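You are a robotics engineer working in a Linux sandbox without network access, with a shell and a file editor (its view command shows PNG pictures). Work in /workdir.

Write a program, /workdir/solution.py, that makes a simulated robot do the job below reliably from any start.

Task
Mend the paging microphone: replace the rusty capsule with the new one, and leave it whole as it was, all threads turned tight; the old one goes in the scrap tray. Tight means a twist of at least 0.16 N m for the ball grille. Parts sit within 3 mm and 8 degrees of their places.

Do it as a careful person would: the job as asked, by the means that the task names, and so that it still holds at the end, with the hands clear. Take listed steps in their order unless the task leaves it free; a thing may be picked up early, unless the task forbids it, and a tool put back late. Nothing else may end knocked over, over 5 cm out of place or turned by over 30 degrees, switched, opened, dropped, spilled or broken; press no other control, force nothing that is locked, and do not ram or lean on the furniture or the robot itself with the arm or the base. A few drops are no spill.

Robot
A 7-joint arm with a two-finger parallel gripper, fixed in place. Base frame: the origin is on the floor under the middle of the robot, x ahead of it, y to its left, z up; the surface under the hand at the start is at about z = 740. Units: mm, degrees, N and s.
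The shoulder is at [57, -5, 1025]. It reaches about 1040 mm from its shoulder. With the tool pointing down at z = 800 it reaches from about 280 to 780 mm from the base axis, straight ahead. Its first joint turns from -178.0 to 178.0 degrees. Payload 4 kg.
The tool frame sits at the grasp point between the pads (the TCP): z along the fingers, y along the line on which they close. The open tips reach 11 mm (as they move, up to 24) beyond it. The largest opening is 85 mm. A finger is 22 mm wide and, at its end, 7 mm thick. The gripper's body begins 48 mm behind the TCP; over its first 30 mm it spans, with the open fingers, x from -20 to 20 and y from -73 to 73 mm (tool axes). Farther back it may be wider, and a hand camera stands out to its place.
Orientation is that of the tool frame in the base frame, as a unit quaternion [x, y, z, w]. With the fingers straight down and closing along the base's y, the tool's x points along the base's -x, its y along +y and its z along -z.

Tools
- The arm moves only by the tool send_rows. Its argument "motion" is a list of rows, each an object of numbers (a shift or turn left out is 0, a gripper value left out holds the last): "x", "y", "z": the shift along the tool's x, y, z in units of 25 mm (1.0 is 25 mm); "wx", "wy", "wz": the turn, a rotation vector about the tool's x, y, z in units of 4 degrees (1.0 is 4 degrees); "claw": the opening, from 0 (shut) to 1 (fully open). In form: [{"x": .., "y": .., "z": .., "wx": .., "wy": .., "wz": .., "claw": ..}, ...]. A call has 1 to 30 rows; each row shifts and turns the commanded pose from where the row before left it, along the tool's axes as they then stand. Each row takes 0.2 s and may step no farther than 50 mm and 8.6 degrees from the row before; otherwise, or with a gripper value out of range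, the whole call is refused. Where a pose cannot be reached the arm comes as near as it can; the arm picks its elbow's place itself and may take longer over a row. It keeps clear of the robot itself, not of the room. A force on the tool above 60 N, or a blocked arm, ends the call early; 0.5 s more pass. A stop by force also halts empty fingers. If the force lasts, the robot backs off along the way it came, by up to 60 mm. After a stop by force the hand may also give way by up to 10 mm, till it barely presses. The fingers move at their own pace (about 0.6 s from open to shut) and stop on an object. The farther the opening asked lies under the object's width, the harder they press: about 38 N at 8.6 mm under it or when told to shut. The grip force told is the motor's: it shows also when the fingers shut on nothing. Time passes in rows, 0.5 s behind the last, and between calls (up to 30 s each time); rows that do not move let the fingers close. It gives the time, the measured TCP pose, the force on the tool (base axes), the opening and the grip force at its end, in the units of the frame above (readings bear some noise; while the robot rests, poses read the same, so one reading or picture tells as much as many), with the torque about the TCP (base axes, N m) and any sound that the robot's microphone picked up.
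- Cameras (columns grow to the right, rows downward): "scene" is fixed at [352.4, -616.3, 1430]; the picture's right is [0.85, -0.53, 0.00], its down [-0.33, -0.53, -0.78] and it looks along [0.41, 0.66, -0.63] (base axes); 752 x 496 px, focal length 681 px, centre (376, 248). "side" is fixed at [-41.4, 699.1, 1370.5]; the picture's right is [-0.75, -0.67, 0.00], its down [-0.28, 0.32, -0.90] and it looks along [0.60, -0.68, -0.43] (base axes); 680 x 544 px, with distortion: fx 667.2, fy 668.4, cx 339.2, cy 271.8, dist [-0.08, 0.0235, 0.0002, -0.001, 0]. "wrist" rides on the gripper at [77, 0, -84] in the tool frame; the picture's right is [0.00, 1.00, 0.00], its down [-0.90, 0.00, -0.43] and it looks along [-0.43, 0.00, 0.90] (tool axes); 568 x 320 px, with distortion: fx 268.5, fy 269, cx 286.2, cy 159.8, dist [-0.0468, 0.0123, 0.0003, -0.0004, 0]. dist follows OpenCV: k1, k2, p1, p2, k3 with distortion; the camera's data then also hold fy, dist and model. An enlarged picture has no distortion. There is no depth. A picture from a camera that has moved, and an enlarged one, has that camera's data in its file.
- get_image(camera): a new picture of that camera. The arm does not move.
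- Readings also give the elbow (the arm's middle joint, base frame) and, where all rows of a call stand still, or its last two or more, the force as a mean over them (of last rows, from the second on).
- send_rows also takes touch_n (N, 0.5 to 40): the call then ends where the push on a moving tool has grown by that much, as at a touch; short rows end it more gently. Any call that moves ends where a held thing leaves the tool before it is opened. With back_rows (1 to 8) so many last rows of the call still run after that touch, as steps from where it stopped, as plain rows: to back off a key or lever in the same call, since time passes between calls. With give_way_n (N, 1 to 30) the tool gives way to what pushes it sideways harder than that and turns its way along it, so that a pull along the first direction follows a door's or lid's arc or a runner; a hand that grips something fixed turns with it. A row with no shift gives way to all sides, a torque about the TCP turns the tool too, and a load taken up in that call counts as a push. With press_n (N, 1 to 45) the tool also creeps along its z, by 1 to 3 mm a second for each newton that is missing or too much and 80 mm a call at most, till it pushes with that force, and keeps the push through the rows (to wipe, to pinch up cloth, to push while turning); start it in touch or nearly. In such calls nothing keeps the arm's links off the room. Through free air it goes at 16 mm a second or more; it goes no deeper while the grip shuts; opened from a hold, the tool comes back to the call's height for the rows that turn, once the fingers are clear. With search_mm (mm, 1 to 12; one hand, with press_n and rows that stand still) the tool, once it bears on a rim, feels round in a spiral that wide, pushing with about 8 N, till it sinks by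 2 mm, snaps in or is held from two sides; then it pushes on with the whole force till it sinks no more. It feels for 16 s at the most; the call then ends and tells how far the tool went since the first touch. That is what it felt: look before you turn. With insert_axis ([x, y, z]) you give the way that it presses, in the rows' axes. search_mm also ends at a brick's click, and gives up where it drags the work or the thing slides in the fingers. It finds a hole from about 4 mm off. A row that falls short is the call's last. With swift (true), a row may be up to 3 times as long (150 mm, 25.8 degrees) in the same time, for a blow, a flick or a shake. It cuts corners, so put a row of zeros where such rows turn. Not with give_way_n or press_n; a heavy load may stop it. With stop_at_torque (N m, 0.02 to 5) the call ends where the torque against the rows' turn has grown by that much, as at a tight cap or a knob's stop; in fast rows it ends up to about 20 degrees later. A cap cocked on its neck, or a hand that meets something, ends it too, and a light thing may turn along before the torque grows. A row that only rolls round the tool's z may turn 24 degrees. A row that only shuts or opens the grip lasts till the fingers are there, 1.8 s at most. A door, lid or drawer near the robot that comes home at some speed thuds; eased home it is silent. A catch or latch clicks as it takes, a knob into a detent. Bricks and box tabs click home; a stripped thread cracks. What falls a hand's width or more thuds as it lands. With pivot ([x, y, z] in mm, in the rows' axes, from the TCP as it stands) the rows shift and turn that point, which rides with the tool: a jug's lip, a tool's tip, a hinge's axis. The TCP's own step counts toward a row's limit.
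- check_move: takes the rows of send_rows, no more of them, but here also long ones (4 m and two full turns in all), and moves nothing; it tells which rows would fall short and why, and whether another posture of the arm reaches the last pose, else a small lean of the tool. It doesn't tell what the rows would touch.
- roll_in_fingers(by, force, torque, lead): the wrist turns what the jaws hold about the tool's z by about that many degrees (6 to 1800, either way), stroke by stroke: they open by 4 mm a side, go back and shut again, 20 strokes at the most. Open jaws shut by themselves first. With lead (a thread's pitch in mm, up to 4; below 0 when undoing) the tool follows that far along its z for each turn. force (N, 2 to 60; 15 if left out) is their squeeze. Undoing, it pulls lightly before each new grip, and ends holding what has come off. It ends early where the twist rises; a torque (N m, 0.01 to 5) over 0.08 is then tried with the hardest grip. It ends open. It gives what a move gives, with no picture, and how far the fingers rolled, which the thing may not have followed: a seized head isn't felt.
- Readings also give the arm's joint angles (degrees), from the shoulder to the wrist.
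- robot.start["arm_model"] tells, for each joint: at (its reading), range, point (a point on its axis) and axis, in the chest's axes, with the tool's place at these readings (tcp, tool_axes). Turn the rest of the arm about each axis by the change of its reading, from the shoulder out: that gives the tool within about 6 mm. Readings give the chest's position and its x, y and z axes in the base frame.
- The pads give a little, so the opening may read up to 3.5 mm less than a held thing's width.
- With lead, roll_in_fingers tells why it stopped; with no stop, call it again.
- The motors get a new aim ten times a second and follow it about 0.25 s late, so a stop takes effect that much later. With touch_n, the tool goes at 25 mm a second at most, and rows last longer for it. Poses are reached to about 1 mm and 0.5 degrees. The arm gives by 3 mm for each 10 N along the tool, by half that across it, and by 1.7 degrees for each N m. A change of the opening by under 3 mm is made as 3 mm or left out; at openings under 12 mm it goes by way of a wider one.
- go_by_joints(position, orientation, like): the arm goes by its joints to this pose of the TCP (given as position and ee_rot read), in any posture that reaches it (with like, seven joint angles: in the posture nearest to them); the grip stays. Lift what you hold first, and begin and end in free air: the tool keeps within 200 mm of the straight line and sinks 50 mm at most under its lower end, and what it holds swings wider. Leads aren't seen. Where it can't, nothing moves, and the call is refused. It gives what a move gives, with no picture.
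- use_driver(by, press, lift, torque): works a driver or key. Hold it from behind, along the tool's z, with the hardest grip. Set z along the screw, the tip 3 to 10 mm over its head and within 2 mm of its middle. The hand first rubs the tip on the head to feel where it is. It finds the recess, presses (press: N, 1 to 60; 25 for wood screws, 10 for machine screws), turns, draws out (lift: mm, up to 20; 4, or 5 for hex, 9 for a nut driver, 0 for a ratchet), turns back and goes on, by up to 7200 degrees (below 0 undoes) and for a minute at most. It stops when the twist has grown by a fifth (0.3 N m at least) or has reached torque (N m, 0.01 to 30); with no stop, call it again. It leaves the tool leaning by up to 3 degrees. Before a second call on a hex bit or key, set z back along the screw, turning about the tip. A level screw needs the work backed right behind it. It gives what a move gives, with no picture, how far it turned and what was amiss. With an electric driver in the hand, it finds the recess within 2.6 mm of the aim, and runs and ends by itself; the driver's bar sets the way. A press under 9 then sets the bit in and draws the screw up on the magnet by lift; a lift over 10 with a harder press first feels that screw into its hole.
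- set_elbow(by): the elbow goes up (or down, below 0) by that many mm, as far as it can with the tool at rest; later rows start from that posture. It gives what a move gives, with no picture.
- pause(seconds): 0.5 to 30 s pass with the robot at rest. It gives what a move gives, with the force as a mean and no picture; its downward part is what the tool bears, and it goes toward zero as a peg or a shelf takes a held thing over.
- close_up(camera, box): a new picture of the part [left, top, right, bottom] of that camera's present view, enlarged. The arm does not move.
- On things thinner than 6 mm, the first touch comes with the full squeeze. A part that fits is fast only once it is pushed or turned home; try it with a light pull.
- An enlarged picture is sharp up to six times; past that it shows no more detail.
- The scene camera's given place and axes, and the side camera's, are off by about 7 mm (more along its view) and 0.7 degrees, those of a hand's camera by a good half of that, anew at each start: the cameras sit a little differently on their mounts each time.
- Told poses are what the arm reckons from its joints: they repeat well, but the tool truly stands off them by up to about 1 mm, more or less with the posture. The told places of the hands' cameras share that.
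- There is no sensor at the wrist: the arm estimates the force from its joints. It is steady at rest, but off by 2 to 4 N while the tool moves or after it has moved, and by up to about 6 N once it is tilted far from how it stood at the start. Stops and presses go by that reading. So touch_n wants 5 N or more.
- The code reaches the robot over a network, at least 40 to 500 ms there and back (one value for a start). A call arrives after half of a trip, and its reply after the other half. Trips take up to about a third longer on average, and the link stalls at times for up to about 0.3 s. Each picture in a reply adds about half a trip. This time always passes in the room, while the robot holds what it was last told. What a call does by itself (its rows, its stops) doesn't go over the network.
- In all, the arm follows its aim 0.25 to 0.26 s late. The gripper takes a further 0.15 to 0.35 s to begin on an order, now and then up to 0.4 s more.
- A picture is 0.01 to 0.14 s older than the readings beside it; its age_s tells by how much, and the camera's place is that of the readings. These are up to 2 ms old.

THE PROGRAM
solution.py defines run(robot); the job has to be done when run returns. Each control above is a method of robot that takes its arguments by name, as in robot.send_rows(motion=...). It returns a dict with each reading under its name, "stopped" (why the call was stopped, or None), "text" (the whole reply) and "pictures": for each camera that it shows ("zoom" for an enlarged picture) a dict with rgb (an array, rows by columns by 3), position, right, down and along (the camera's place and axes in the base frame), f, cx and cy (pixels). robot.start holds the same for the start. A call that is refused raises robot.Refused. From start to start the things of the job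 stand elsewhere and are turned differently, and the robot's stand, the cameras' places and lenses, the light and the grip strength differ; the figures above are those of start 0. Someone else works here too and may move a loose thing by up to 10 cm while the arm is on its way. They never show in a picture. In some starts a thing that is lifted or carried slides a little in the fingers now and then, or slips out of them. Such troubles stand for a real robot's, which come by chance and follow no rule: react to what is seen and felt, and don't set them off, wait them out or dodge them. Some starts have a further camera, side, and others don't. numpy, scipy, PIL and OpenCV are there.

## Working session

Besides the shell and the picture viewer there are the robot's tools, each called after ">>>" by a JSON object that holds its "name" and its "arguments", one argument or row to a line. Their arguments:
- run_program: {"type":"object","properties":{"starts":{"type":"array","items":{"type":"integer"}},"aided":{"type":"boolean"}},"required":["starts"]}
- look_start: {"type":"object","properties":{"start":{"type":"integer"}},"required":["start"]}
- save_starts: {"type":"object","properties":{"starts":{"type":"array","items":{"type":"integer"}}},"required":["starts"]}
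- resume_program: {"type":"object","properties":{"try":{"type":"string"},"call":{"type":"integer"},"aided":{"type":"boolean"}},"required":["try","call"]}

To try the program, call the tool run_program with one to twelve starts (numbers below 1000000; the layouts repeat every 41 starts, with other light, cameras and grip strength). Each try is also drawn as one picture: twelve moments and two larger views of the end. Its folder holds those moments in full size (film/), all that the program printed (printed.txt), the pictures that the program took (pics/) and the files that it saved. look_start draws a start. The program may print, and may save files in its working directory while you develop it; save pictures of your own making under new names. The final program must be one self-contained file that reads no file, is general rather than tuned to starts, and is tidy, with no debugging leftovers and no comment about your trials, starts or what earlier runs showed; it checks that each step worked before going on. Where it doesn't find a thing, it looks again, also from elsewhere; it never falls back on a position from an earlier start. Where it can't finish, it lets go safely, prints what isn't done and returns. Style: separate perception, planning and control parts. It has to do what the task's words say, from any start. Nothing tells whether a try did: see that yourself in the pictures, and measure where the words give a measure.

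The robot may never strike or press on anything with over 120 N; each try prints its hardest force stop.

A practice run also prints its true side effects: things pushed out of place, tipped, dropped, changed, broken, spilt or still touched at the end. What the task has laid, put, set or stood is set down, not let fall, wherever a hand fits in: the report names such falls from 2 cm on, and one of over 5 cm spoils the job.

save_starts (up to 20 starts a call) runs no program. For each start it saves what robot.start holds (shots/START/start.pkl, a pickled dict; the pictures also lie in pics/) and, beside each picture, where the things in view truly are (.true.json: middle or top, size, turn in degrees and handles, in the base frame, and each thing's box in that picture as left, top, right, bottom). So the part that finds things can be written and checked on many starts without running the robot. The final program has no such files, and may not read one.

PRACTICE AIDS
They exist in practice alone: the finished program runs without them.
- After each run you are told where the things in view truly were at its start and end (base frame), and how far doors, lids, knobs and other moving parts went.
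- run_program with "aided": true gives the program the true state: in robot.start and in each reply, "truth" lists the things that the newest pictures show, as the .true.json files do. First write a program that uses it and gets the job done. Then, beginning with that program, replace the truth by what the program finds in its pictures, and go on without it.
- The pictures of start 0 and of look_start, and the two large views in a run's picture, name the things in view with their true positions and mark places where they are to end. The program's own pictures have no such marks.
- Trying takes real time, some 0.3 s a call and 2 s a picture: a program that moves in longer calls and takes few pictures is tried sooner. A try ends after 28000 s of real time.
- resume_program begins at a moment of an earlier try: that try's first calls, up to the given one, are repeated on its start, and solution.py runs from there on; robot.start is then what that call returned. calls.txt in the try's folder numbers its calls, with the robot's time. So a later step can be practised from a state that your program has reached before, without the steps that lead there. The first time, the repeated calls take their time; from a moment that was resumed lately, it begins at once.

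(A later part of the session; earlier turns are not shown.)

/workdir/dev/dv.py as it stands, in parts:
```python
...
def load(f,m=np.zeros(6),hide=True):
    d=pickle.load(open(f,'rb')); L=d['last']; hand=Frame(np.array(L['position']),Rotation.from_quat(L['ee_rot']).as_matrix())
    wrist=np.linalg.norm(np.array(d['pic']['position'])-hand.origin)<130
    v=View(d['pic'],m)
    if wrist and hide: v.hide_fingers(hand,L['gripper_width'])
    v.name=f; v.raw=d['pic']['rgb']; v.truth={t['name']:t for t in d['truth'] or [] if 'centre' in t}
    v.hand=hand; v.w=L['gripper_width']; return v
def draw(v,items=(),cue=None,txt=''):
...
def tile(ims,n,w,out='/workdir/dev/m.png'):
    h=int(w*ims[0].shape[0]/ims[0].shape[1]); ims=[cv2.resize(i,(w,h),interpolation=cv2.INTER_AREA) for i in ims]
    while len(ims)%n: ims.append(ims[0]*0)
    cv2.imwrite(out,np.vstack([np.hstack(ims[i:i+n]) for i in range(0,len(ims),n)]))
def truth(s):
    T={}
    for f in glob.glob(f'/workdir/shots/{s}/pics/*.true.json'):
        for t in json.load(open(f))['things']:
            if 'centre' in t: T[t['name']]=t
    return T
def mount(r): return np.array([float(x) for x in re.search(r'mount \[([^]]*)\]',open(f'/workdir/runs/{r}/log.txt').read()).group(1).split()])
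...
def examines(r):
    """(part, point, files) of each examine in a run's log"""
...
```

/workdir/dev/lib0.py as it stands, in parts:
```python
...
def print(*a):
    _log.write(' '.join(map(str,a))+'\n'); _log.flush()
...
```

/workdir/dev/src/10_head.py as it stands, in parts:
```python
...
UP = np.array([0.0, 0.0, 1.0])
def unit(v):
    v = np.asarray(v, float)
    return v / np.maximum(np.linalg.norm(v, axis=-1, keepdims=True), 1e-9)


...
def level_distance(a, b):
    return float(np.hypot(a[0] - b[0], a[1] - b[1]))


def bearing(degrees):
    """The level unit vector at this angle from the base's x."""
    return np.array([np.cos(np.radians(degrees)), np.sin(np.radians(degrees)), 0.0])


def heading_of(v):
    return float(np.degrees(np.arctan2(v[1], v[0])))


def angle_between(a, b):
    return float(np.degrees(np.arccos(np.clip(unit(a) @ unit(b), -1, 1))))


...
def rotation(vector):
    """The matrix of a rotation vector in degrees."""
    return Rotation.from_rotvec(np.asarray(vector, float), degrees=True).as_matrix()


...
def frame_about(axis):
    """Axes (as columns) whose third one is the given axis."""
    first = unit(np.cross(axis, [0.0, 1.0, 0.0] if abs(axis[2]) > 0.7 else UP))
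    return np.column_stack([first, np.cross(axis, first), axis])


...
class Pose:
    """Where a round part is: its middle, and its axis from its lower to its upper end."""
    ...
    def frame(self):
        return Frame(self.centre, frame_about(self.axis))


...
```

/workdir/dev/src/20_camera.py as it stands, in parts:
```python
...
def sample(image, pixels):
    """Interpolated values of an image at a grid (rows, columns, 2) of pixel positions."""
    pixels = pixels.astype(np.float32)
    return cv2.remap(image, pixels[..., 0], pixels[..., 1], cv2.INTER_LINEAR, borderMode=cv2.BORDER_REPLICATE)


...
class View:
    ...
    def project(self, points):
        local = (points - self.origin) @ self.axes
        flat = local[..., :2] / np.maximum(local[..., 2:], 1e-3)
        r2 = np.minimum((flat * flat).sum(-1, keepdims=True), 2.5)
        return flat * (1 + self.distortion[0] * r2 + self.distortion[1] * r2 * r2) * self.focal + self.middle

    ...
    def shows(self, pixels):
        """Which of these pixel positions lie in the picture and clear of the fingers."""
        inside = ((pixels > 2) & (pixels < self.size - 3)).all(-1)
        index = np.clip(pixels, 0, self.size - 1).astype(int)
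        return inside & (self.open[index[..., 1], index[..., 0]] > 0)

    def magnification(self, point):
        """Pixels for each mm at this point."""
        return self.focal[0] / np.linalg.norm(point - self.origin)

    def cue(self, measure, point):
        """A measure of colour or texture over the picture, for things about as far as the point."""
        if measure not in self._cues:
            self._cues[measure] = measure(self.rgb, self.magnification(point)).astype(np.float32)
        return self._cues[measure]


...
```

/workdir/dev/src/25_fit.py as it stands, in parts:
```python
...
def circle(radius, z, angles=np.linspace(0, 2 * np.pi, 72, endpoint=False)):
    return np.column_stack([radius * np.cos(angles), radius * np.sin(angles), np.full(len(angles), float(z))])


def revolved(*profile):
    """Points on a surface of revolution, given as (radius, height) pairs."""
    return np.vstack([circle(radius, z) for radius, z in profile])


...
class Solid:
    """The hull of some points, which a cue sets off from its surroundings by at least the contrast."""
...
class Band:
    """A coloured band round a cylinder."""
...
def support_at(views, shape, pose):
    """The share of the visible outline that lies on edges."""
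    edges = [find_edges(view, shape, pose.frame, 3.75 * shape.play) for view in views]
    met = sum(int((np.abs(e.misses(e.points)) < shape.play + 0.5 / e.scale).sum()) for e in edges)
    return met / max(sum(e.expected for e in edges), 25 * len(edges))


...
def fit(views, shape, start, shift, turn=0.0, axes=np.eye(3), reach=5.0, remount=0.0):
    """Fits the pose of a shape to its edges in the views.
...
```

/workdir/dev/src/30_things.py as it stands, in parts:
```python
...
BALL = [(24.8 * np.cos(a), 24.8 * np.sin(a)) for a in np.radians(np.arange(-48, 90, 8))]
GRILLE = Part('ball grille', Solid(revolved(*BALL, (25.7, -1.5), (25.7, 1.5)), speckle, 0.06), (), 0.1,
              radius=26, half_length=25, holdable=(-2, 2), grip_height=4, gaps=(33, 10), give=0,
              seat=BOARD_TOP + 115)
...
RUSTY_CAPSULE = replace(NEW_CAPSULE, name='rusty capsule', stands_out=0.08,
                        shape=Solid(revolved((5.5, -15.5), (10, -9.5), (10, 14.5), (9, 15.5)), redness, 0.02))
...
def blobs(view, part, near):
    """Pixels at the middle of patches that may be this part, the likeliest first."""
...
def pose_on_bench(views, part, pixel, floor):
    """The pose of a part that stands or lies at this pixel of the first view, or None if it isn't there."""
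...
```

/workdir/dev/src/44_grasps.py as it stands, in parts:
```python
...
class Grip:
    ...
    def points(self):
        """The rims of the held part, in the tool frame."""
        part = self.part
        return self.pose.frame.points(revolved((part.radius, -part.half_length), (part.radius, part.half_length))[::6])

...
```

View /workdir/dev/m.png

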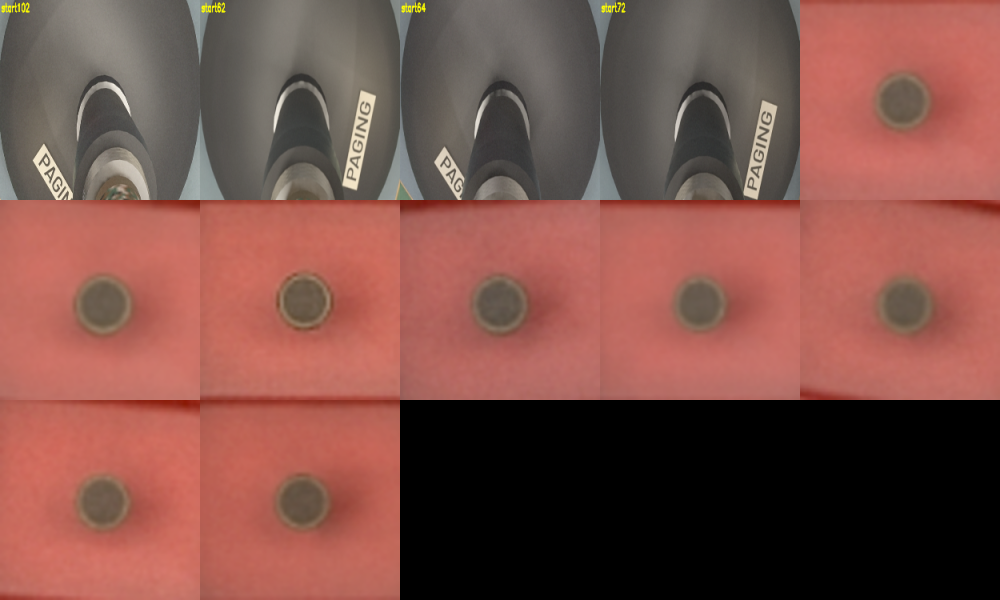

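```bash
cd /workdir && for r in runs/022_*; do echo $r; grep -h "DROPPED rusty\|# examine rusty.*tilt\|# again rusty" $r/log.txt | cut -c1-170 | head -6; done; cat > dev/t14.py <<'E'
exec(open('/workdir/dev/dv.py').read())
import os
ims=[]
for r in sorted(glob.glob('/workdir/runs/022_*')):
    r=os.path.basename(r)
    n=0
    for part,pt,fs in examines(r):
        if part is RUSTY_CAPSULE and len(fs)==2:
            v=load(fs[1],mount(r)); t=v.truth.get('rusty capsule')
            if t and t['centre'][2]<800 and level_distance(t['centre'],pt)<60 and n<1:
                for f in fs: ims.append(draw(load(f,mount(r)),txt=r[4:]))
                n+=1
ims=[cv2.resize(i,(300,300)) for i in ims]
tile(ims,4,250); print(len(ims))
E
python3 dev/t14.py
```

```text
runs/022_start102
!! DROPPED rusty capsule [  0.1  -0.5 146.4] -> (array([ -0.9,  -0.4, 107. ]), 0)
# examine rusty capsule [714.7  47.8 759. ] -> [706.9  60.1 763. ] tilt93 h91 err[-30.1 130.1 -93. ] ttilt0
# examine rusty capsule [706.9  60.1 763. ] -> [708.8  64.  770.6] tilt102 h94 err[-28.2 134.  -85.4] ttilt0
# examine rusty capsule [708.8  64.  770.6] -> [713.6  54.  764.4] tilt95 h-3 err[-23.4 124.  -91.6] ttilt0
# again rusty capsule [713.3  55.  764.4] tilt95 h-1 err[-23.7 125.  -91.6] ttilt0 d [-0.3  1.   0. ]
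# examine rusty capsule [713.6  54.  764.4] -> [714.1  71.2 766.9] tilt90 h67 err[-22.9 141.2 -89.1] ttilt0
runs/022_start62
!! DROPPED rusty capsule [ -0.5  -1.2 156.8] -> (array([  1.5,  -0.2, 107. ]), 0)
# examine rusty capsule [ 556.9 -144.2  759. ] -> [610.3 -96.8 760.4] tilt95 h-2 err[-24.7 123.2 -95.6] ttilt0
# again rusty capsule [608.3 -94.6 760.4] tilt95 h-1 err[-26.7 125.4 -95.6] ttilt0 d [-2.   2.3  0. ]
# examine rusty capsule [610.3 -96.8 760.4] -> [606.  -80.7 765.3] tilt102 h93 err[-29.  139.3 -90.7] ttilt0
# again rusty capsule [606.1 -80.  765.3] tilt102 h92 err[-28.9 140.  -90.7] ttilt0 d [0.1 0.7 0. ]
# examine rusty capsule [ 556.9 -134.4  759. ] -> [610.5 -78.7 759. ] tilt90 h113
runs/022_start63
!! DROPPED rusty capsule [-26.8 170.  181.7] -> (array([ -4.1, 135.7,  14. ]), 90)
runs/022_start64
!! DROPPED rusty capsule [  0.5  -0.2 146.5] -> (array([ -2.4,  -1.5, 107. ]), 0)
# examine rusty capsule [514.4  50.3 759. ] -> [516.9  58.3 769.5] tilt90 h-0
# examine rusty capsule [462.6   3.  759. ] -> [508.5  61.6 760. ] tilt81 h-86
# examine rusty capsule [508.5  61.6 760. ] -> [509.9  65.2 769.2] tilt92 h90 err[-25.1 135.2 -86.8] ttilt0
# again rusty capsule [510.2  65.1 769.2] tilt92 h91 err[-24.8 135.1 -86.8] ttilt0 d [ 0.2 -0.1  0. ]
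runs/022_start65
!! DROPPED rusty capsule [-28.8 176.7 181.6] -> (array([-18.4, 176. ,  19. ]), 40)
runs/022_start68
!! DROPPED rusty capsule [-34.   91.5 212.8] -> (array([-5.1, 85.7, 10. ]), 90)
# examine rusty capsule [652.1 -27.5 759. ] -> [682.4 -32.3 759. ] tilt93 h-14 err[1.4 0.7 0. ] ttilt90
# again rusty capsule [680.8 -31.8 759. ] tilt93 h-15 err[-0.2  1.2  0. ] ttilt90 d [-1.6  0.5  0. ]
runs/022_start69
!! DROPPED rusty capsule [ -6.  168.1 128.4] -> (array([ 29.4, 142.6,  14. ]), 90)
runs/022_start70
!! DROPPED rusty capsule [-50.  133.3 234.2] -> (array([-298.1, -463.4, -712. ]), 99)
# examine rusty capsule [669.2  -1.6 759. ] -> [658.1  14.5 769.4] tilt98 h-93
# again rusty capsule [657.3  16.4 769.4] tilt98 h-92 d [-0.8  1.9  0. ]
# examine rusty capsule [658.1  14.5 769.4] -> [665.3  18.  764.7] tilt102 h-75
# examine rusty capsule [665.3  18.  764.7] -> [666.2  13.2 763. ] tilt89 h107
# again rusty capsule [667.4  11.6 763. ] tilt89 h109 d [ 1.2 -1.6  0. ]
runs/022_start71
!! DROPPED rusty capsule [ -6.7 170.1 128.5] -> (array([ 17.1, 152.7,  14. ]), 90)
runs/022_start72
!! DROPPED rusty capsule [  0.4  -0.8 155.9] -> (array([ -1.9,  -0.2, 107. ]), 0)
# examine rusty capsule [ 611.9 -153.4  759. ] -> [662.6 -97.4 759.9] tilt95 h-1
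# again rusty capsule [660.7 -95.3 759.9] tilt95 h-0 d [-1.9  2.1  0. ]
# examine rusty capsule [662.6 -97.4 759.9] -> [659.9 -77.6 770.4] tilt108 h-96 err[-26.1 142.4 -85.6] ttilt0
# again rusty capsule [659.4 -78.  770.4] tilt108 h-92 err[-26.6 142.  -85.6] ttilt0 d [-0.5 -0.3  0. ]
# examine rusty capsule [ 611.4 -128.9  759. ] -> [665.7 -78.6 762.4] tilt90 h106
2
```

View /workdir/dev/m.png

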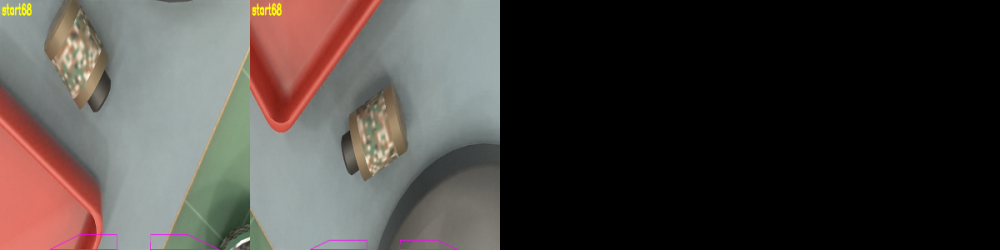

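```bash
cd /workdir && ls runs/014_start3/*fallen.pkl | wc -l; cat dev/e12.py | head -40; cat > dev/t15.py <<'E'
exec(open('/workdir/dev/dv.py').read())
import os
ims=[]
for f in sorted(glob.glob('/workdir/runs/014_start3/*fallen.pkl')):
    v=load(f); t=v.truth['ball grille']; ims.append(draw(v,txt=f"{t['tilt']} {t['yaw']}"))
r='022_start69'
for part,pt,fs in list(x for x in examines(r) if x[0] is GRILLE)[:1]:
    for f in fs: v=load(f); t=v.truth['ball grille']; ims.append(draw(v,txt=f"{t['tilt']} {t['yaw']}")); print(t)
r='021_start47'
for part,pt,fs in list(x for x in examines(r) if x[0] is GRILLE)[:1]:
    for f in fs: v=load(f); t=v.truth['ball grille']; ims.append(draw(v,txt=f"{t['tilt']} {t['yaw']}"))
ims=[cv2.resize(i,(320,320)) for i in ims][-15:]
tile(ims,5,260); print(len(ims))
E
python3 dev/t15.py
```

```text
10
def setup(robot,mount,m,stack):
    a=Arm(robot); e=Eyes(robot,a); e.first_view.remount(np.array(mount))
    m=np.array([*m,749.]); B=Bench(replace(BOARD.form,centre=m+[47,0,0],heading=90),m,replace(TRAY.form,centre=m+[5,170,0],heading=90),replace(HOLDER.form,centre=m+[5,-150,0]),stack=stack)
    R=Repair(a,e,B); R.scout.calibrated=True; R.scrapped=True
    return a,e,B,R
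def tr(n):
    t=ROBOT.truth.get(n); return t and (t['centre'],t['tilt'],t['yaw'])
def run(robot):
    robot.cap=2000
    a,e,B,R=setup(robot,[-1.55,-1.19,-2.15,-0.46,-0.29,-0.12],[585,-120.3],[NEW_CAPSULE,FOAM,GRILLE])
    def st(tag):
        e.wide(); log('#',tag,'tw',round(attitude(a.frame)[0],1),'Tz',a.torque,'w',a.width,tr('ball grille'),tr('paging microphone'),a.reading['text'].count('heard'))
    st('start')
    for i in range(10): a.roll(2,step=2); st('on')
    a.grip(66); st('open'); a.grip(0)
    for i in range(14): a.roll(-2,step=2); st('off')
{'name': 'ball grille', 'centre': [512.0, 250.0, 764.0], 'size': [52.0, 52.0, 48.0], 'yaw': -36.0, 'tilt': 142, 'foot_top_z': [722.0, 806.0]}
{'name': 'ball grille', 'centre': [512.0, 250.0, 764.0], 'size': [52.0, 52.0, 48.0], 'yaw': -36.0, 'tilt': 142, 'foot_top_z': [722.0, 806.0]}
14
```

View /workdir/dev/m.png

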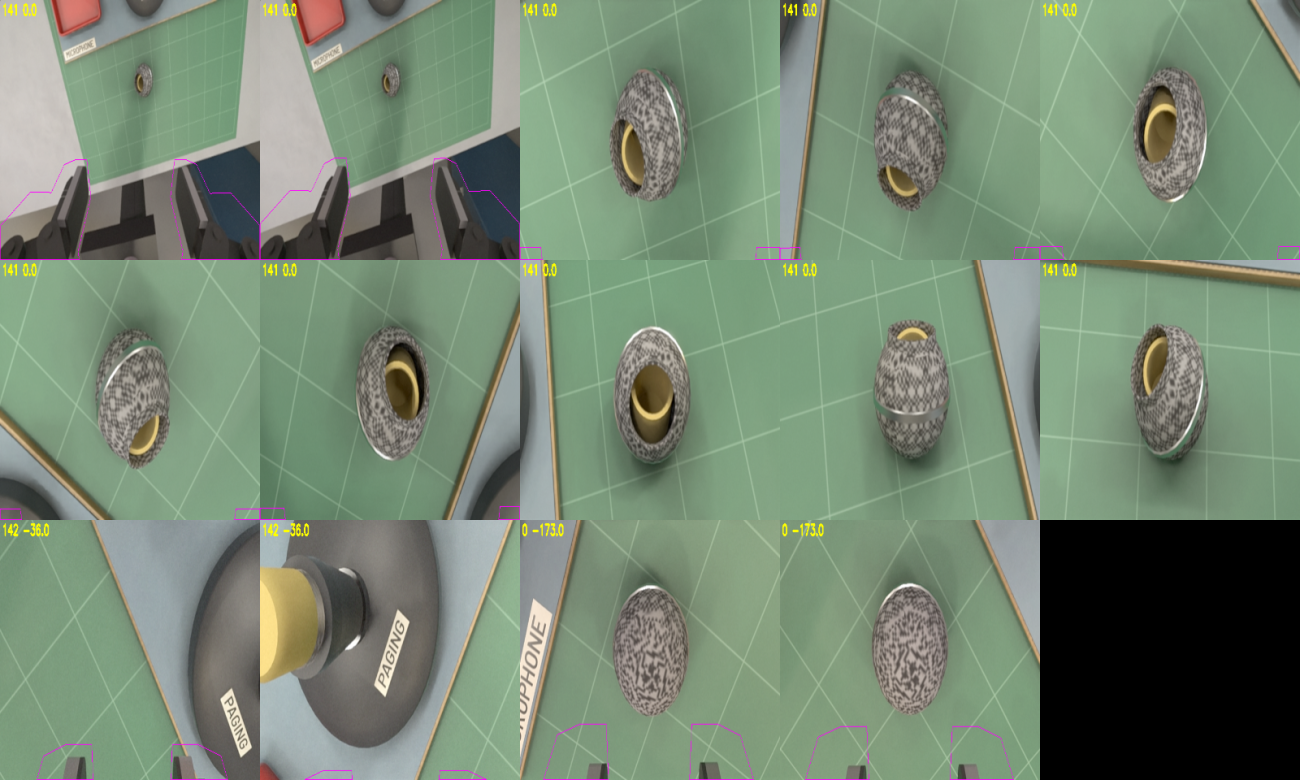

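```bash
cd /workdir && cat > dev/t16.py <<'E'
exec(open('/workdir/dev/dv.py').read())
import os,time
def band_roughness(views,centre,axes):
    ring=circle(25.6,0,np.radians(np.arange(0,361,1.5)))
    rings=np.array([ring@frame_about(a).T for a in axes])
    total=count=0
    for view in views:
        px=view.project(rings+centre)
        seen=((rings@unit(view.origin-centre)>9)&view.shows(px))[:,1:]
        steps=np.minimum(np.abs(np.diff(sample(view.cue(dullness,centre),px),axis=1)),0.1)
        total=total+(steps*seen).sum(1); count=count+seen.sum(1)
    return (total+0.1*3)/(count+3)
AX=np.array([rotation(t*bearing(h))@UP for t in range(0,91,3) for h in np.arange(0,360,3/max(np.sin(np.radians(t)),0.008))])
def test(name,views,point,show=False):
    px=blobs(views[0],GRILLE,point)
    if not px: print(name,'no blob'); return
    t=views[-1].truth.get('ball grille')
    pose=pose_on_bench(views,GRILLE,px[0],740 if not t else t['centre'][2]-25)
    if pose is None: print(name,'none'); return
    t0=time.time(); r=band_roughness(views,pose.centre,AX); i=r.argmin(); a=AX[i]
    far=np.array([angle_between(x,UP) for x in AX])>15
    cap=[]
    for v in views:
        P=Pose(pose.centre,a).frame.points(revolved((3,24),(7,24),(10,24)))
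        cap.append(np.median(sample(v.cue(speckle,pose.centre),v.project(P)[None])))
    print(name,t and t['tilt'],'err',t and pose.centre-t['centre'],f'tilt {angle_between(a,UP):.0f} h{heading_of(a):.0f} ratio {r[i]/np.median(r):.2f} far {r[far].min()/np.median(r):.2f} med {np.median(r):.3f}',np.array(cap),f'{time.time()-t0:.2f}s')
    return [draw(v,[(Band(25.6,-1.5,1.5,dullness,9),Pose(pose.centre,a))]) for v in views]
ims=[]
if __name__=='__main__':
  fs=sorted(glob.glob('/workdir/runs/014_start3/*fallen.pkl'))[2:]
  for i in range(0,len(fs)-1):
    V=[load(f) for f in fs[i:i+2]]; ims+=test('014',V,np.array(V[0].truth['ball grille']['centre'],float)) or []
  for d in sorted(glob.glob('/workdir/runs/02[12]_*')+glob.glob('/workdir/runs/019_*')):
    r=os.path.basename(d); n=0
    for part,pt,fs in examines(r):
        if part is GRILLE and len(fs)==2 and n<2:
            V=[load(f,mount(r)) for f in fs]; t=V[1].truth.get('ball grille')
            if t and level_distance(t['centre'],pt)<40: test(r,V,pt); n+=1
  tile(ims[:8],4,330)
E
python3 dev/t16.py
```

```text
014 none
014 none
014 none
014 none
014 none
014 none
014 none
019_start43 0 err [0.58 0.8  0.  ] tilt 3 h-106 ratio 0.48 far 0.74 med 0.072 [0.3 0.3] 1.39s
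019_start44 0 err [0.14 1.79 0.  ] tilt 3 h-106 ratio 0.51 far 0.66 med 0.072 [0.3 0.3] 0.76s
019_start46 0 err [ 0.97 -0.22  0.  ] tilt 3 h-106 ratio 0.46 far 0.71 med 0.072 [0.3 0.3] 0.72s
019_start51 0 err [ 0.62 -0.14  0.  ] tilt 6 h-163 ratio 0.38 far 0.74 med 0.074 [0.3 0.3] 0.75s
019_start54 0 err [-0.87  0.57  0.  ] tilt 9 h6 ratio 0.52 far 0.70 med 0.069 [0.3 0.3] 0.51s
019_start66 0 err [-0.07 -0.43  0.  ] tilt 3 h-163 ratio 0.41 far 0.71 med 0.073 [0.3 0.3] 0.71s
019_start74 0 err [0.49 1.08 0.  ] tilt 6 h-134 ratio 0.38 far 0.72 med 0.071 [0.3 0.3] 0.59s
019_start75 0 err [0.82 0.54 0.  ] tilt 9 h6 ratio 0.39 far 0.58 med 0.072 [0.3 0.3] 0.59s
019_start77 0 err [-0.13 -0.29  0.  ] tilt 3 h-106 ratio 0.34 far 0.67 med 0.075 [0.3 0.3] 0.44s
019_start79 0 err [0.06 0.47 0.  ] tilt 6 h-106 ratio 0.40 far 0.71 med 0.072 [0.3 0.3] 0.71s
019_start83 0 err [ 0.63 -0.15  0.  ] tilt 3 h-90 ratio 0.41 far 0.64 med 0.072 [0.3 0.3] 0.60s
021_start47 0 err [-0.45 -0.24  0.  ] tilt 3 h-106 ratio 0.44 far 0.72 med 0.071 [0.3 0.3] 0.57s
021_start48 0 err [-1.35  0.4   0.  ] tilt 3 h-163 ratio 0.44 far 0.73 med 0.071 [0.3 0.3] 0.65s
021_start49 0 err [-0.5  -0.14  0.  ] tilt 3 h-106 ratio 0.39 far 0.77 med 0.074 [0.3 0.3] 0.83s
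021_start52 0 err [-0.99  0.5   0.  ] tilt 12 h11 ratio 0.34 far 0.47 med 0.072 [0.3 0.3] 0.75s
021_start55 0 err [-0.55  0.83  0.  ] tilt 12 h11 ratio 0.45 far 0.62 med 0.071 [0.3 0.3] 1.23s
021_start56 0 err [-0.54 -0.69  0.  ] tilt 3 h-163 ratio 0.50 far 0.64 med 0.067 [0.3 0.3] 0.89s
021_start57 0 err [-0.33  0.83  0.  ] tilt 3 h-106 ratio 0.44 far 0.60 med 0.071 [0.3 0.3] 0.88s
021_start58 0 err [ 0.99 -0.01  0.  ] tilt 15 h3 ratio 0.44 far 0.52 med 0.072 [0.3 0.3] 0.64s
021_start59 0 err [-0.38  0.93  0.  ] tilt 12 h-3 ratio 0.34 far 0.45 med 0.071 [0.3 0.3] 0.60s
021_start60 0 err [0.14 1.4  0.  ] tilt 6 h-106 ratio 0.50 far 0.72 med 0.071 [0.3 0.3] 1.03s
021_start91 0 err [0.52 1.54 0.  ] tilt 3 h-106 ratio 0.44 far 0.68 med 0.071 [0.3 0.3] 0.54s
022_start68 0 err [1.42 1.01 0.  ] tilt 3 h-106 ratio 0.45 far 0.68 med 0.073 [0.3 0.3] 1.20s
022_start69 142 err [-0.17  1.11  0.  ] tilt 39 h86 ratio 0.26 far 0.26 med 0.068 [0.3 0.3] 0.89s
022_start69 142 err [-0.2   0.12  0.  ] tilt 42 h85 ratio 0.31 far 0.31 med 0.069 [0.3 0.3] 1.30s
022_start71 0 err [0.57 0.13 0.  ] tilt 3 h-106 ratio 0.41 far 0.73 med 0.073 [0.3 0.3] 0.65sTraceback (most recent call last):
  File "/workdir/dev/t16.py", line 39, in <module>
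    tile(ims[:8],4,330)
    ~~~~^^^^^^^^^^^^^^^
  File "<string>", line 23, in tile
IndexError: list index out of range
```

```bash
cd /workdir && cat > dev/t17.py <<'E'
exec(open('/workdir/dev/t16.py').read().split("ims=[]")[0])
fs=sorted(glob.glob('/workdir/runs/014_start3/*fallen.pkl'))[2:]; ims=[]
for i in range(0,len(fs)-1):
    V=[load(f) for f in fs[i:i+2]]; c=np.array(V[0].truth['ball grille']['centre'],float)
    f=fit(V,GRILLE.shape,Pose(c),shift=6,reach=7); print(V[0].size,V[0].magnification(c),f.pose.centre-c,[support_at([v],GRILLE.shape,f.pose) for v in V],blobs(V[0],GRILLE,c),V[0].project(c))
    ims+=[draw(V[0],[(GRILLE.shape,f.pose)],cue=V[0].cue(speckle,c))]
tile(ims,3,430)
E
python3 dev/t17.py; grep -h mount runs/01[234]_start3/log.txt | head -2
```

```text
[568 319] 3.1380645121330333 [ 0.06 -0.67  1.04] [0.36, 0.27] [array([285.3, 164.2])] [281.98 168.63]
[568 319] 3.123649964241408 [1.02 0.88 1.87] [0.22, 0.63] [array([284.82, 170.08]), array([83.57, 72.8 ])] [281.73 170.88]
[568 319] 3.1405542522613716 [-1.22  0.85 -1.9 ] [0.26, 0.51] [array([288.08, 164.7 ])] [283.  169.3]
[568 319] 3.1397071333896958 [0.26 2.46 2.02] [0.19, 0.63] [array([289.98, 166.64]), array([112.34, 253.06])] [283.11 170.31]
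[568 319] 3.141931472966505 [-1.12  3.94 10.27] [0.29, 0.61] [array([286.65, 164.09]), array([486.25, 191.28])] [284.55 168.28]
[568 319] 3.1503369745852 [-1.72  0.93  6.49] [0.63, 0.14] [array([288.18, 164.91]), array([ 77.56, 239.07])] [281.78 171.14]
[568 319] 3.160118200926215 [ 1.22 -0.26  4.19] [0.55, 0.34] [array([286.66, 157.64]), array([493.17, 165.43])] [283.03 168.26]
# cal mount [-1.    1.67  2.03  0.08 -0.1  -0.06] mic [ 684.2 -169.   749. ] board [ 731.9 -167.7  749. ] tray [690.1   2.9 771. ] holder [ 688.7 -319.   760. ] cap [ 688.7 -316.2  759. ]
```

View /workdir/dev/m.png

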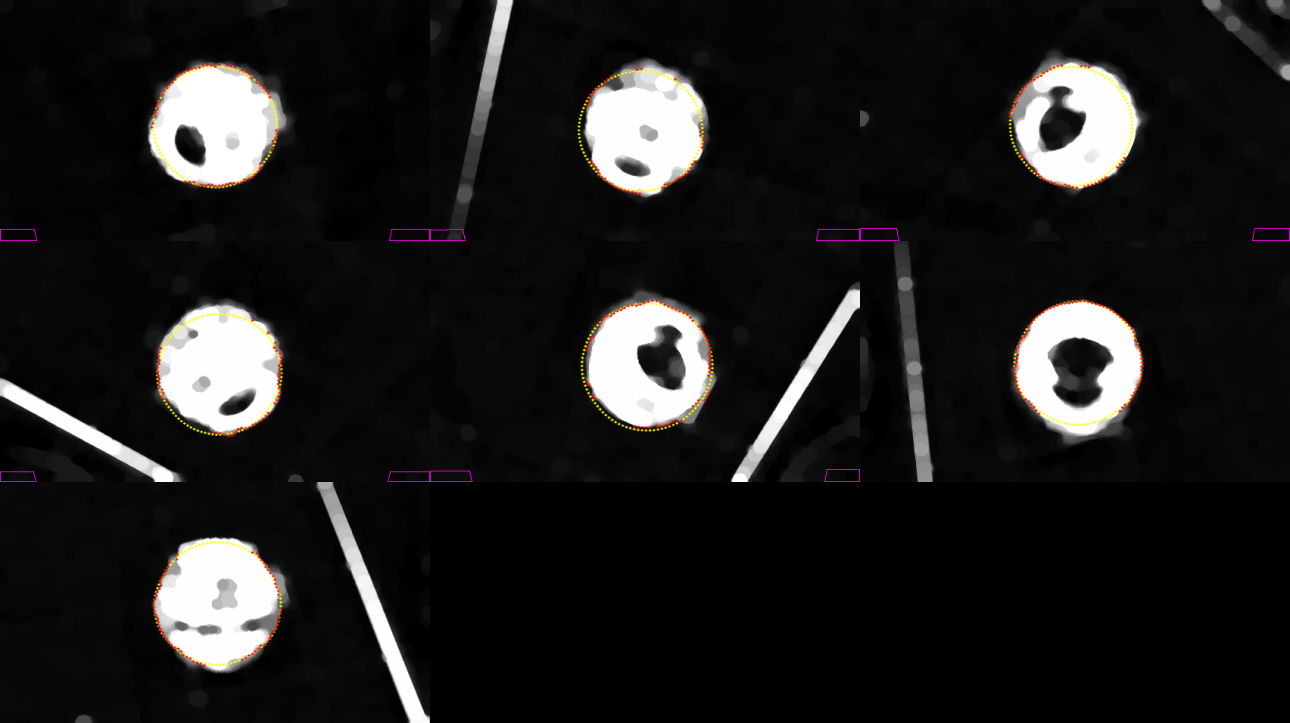

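```bash
cd /workdir && cat > dev/t17.py <<'E'
exec(open('/workdir/dev/t16.py').read().split("ims=[]")[0])
fs=sorted(glob.glob('/workdir/runs/014_start3/*fallen.pkl'))[2:]; ims=[]
M=np.array([-1.,1.67,2.03,0.08,-0.1,-0.06])
S=Solid(revolved(*BALL,(25.7,-1.5),(25.7,1.5),(15.5,-24.5)),speckle,0.06)
for i in range(0,len(fs)-1):
    V=[load(f,M) for f in fs[i:i+2]]; c=np.array(V[0].truth['ball grille']['centre'],float)
    f=fit(V,GRILLE.shape,Pose(c),shift=(6,6,2),reach=7); print(f.pose.centre-c,[support_at([v],GRILLE.shape,f.pose) for v in V],end=' ')
    r=band_roughness(V,f.pose.centre,AX); a=-AX[r.argmin()]
    g=fit(V,S,Pose(f.pose.centre,a),shift=(3,3,2),reach=3);  print(f'tilt {g.pose.tilt:.0f} h{heading_of(a):.0f} {r.min()/np.median(r):.2f}',g.pose.centre-c,[support_at([v],S,g.pose) for v in V])
    ims+=[draw(V[0],[(S,g.pose),(Band(25.6,-1.5,1.5,dullness,9),g.pose)])[30:290,150:410]]
tile(ims,4,330)
E
python3 dev/t17.py
```

```text
[-0.41  1.01  0.59] [0.47, 0.45] tilt 144 h-107 0.19 [-0.68  0.19 -0.29] [0.62, 0.49]
[-0.62  0.77  0.75] [0.42, 0.59] tilt 144 h-112 0.28 [-1.13  0.52 -0.98] [0.5, 0.73]
[-0.6   0.75  1.7 ] [0.64, 0.55] tilt 144 h-107 0.28 [-0.77  0.59  0.05] [0.75, 0.49]
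[-0.2   0.3   1.31] [0.53, 0.58] tilt 144 h-96 0.22 [ 0.19 -0.03 -0.56] [0.68, 0.63]
[-0.43  0.44  3.01] [0.68, 0.61] tilt 141 h-103 0.30 [-0.49  0.85  2.24] [0.52, 0.71]
[-0.49 -0.02  2.63] [0.56, 0.44] tilt 141 h-103 0.27 [-0.72 -0.39  0.56] [0.59, 0.58]
[-0.03  0.64  0.  ] [0.56, 0.45] tilt 144 h-102 0.24 [-0.65  0.11 -0.81] [0.57, 0.6]
```

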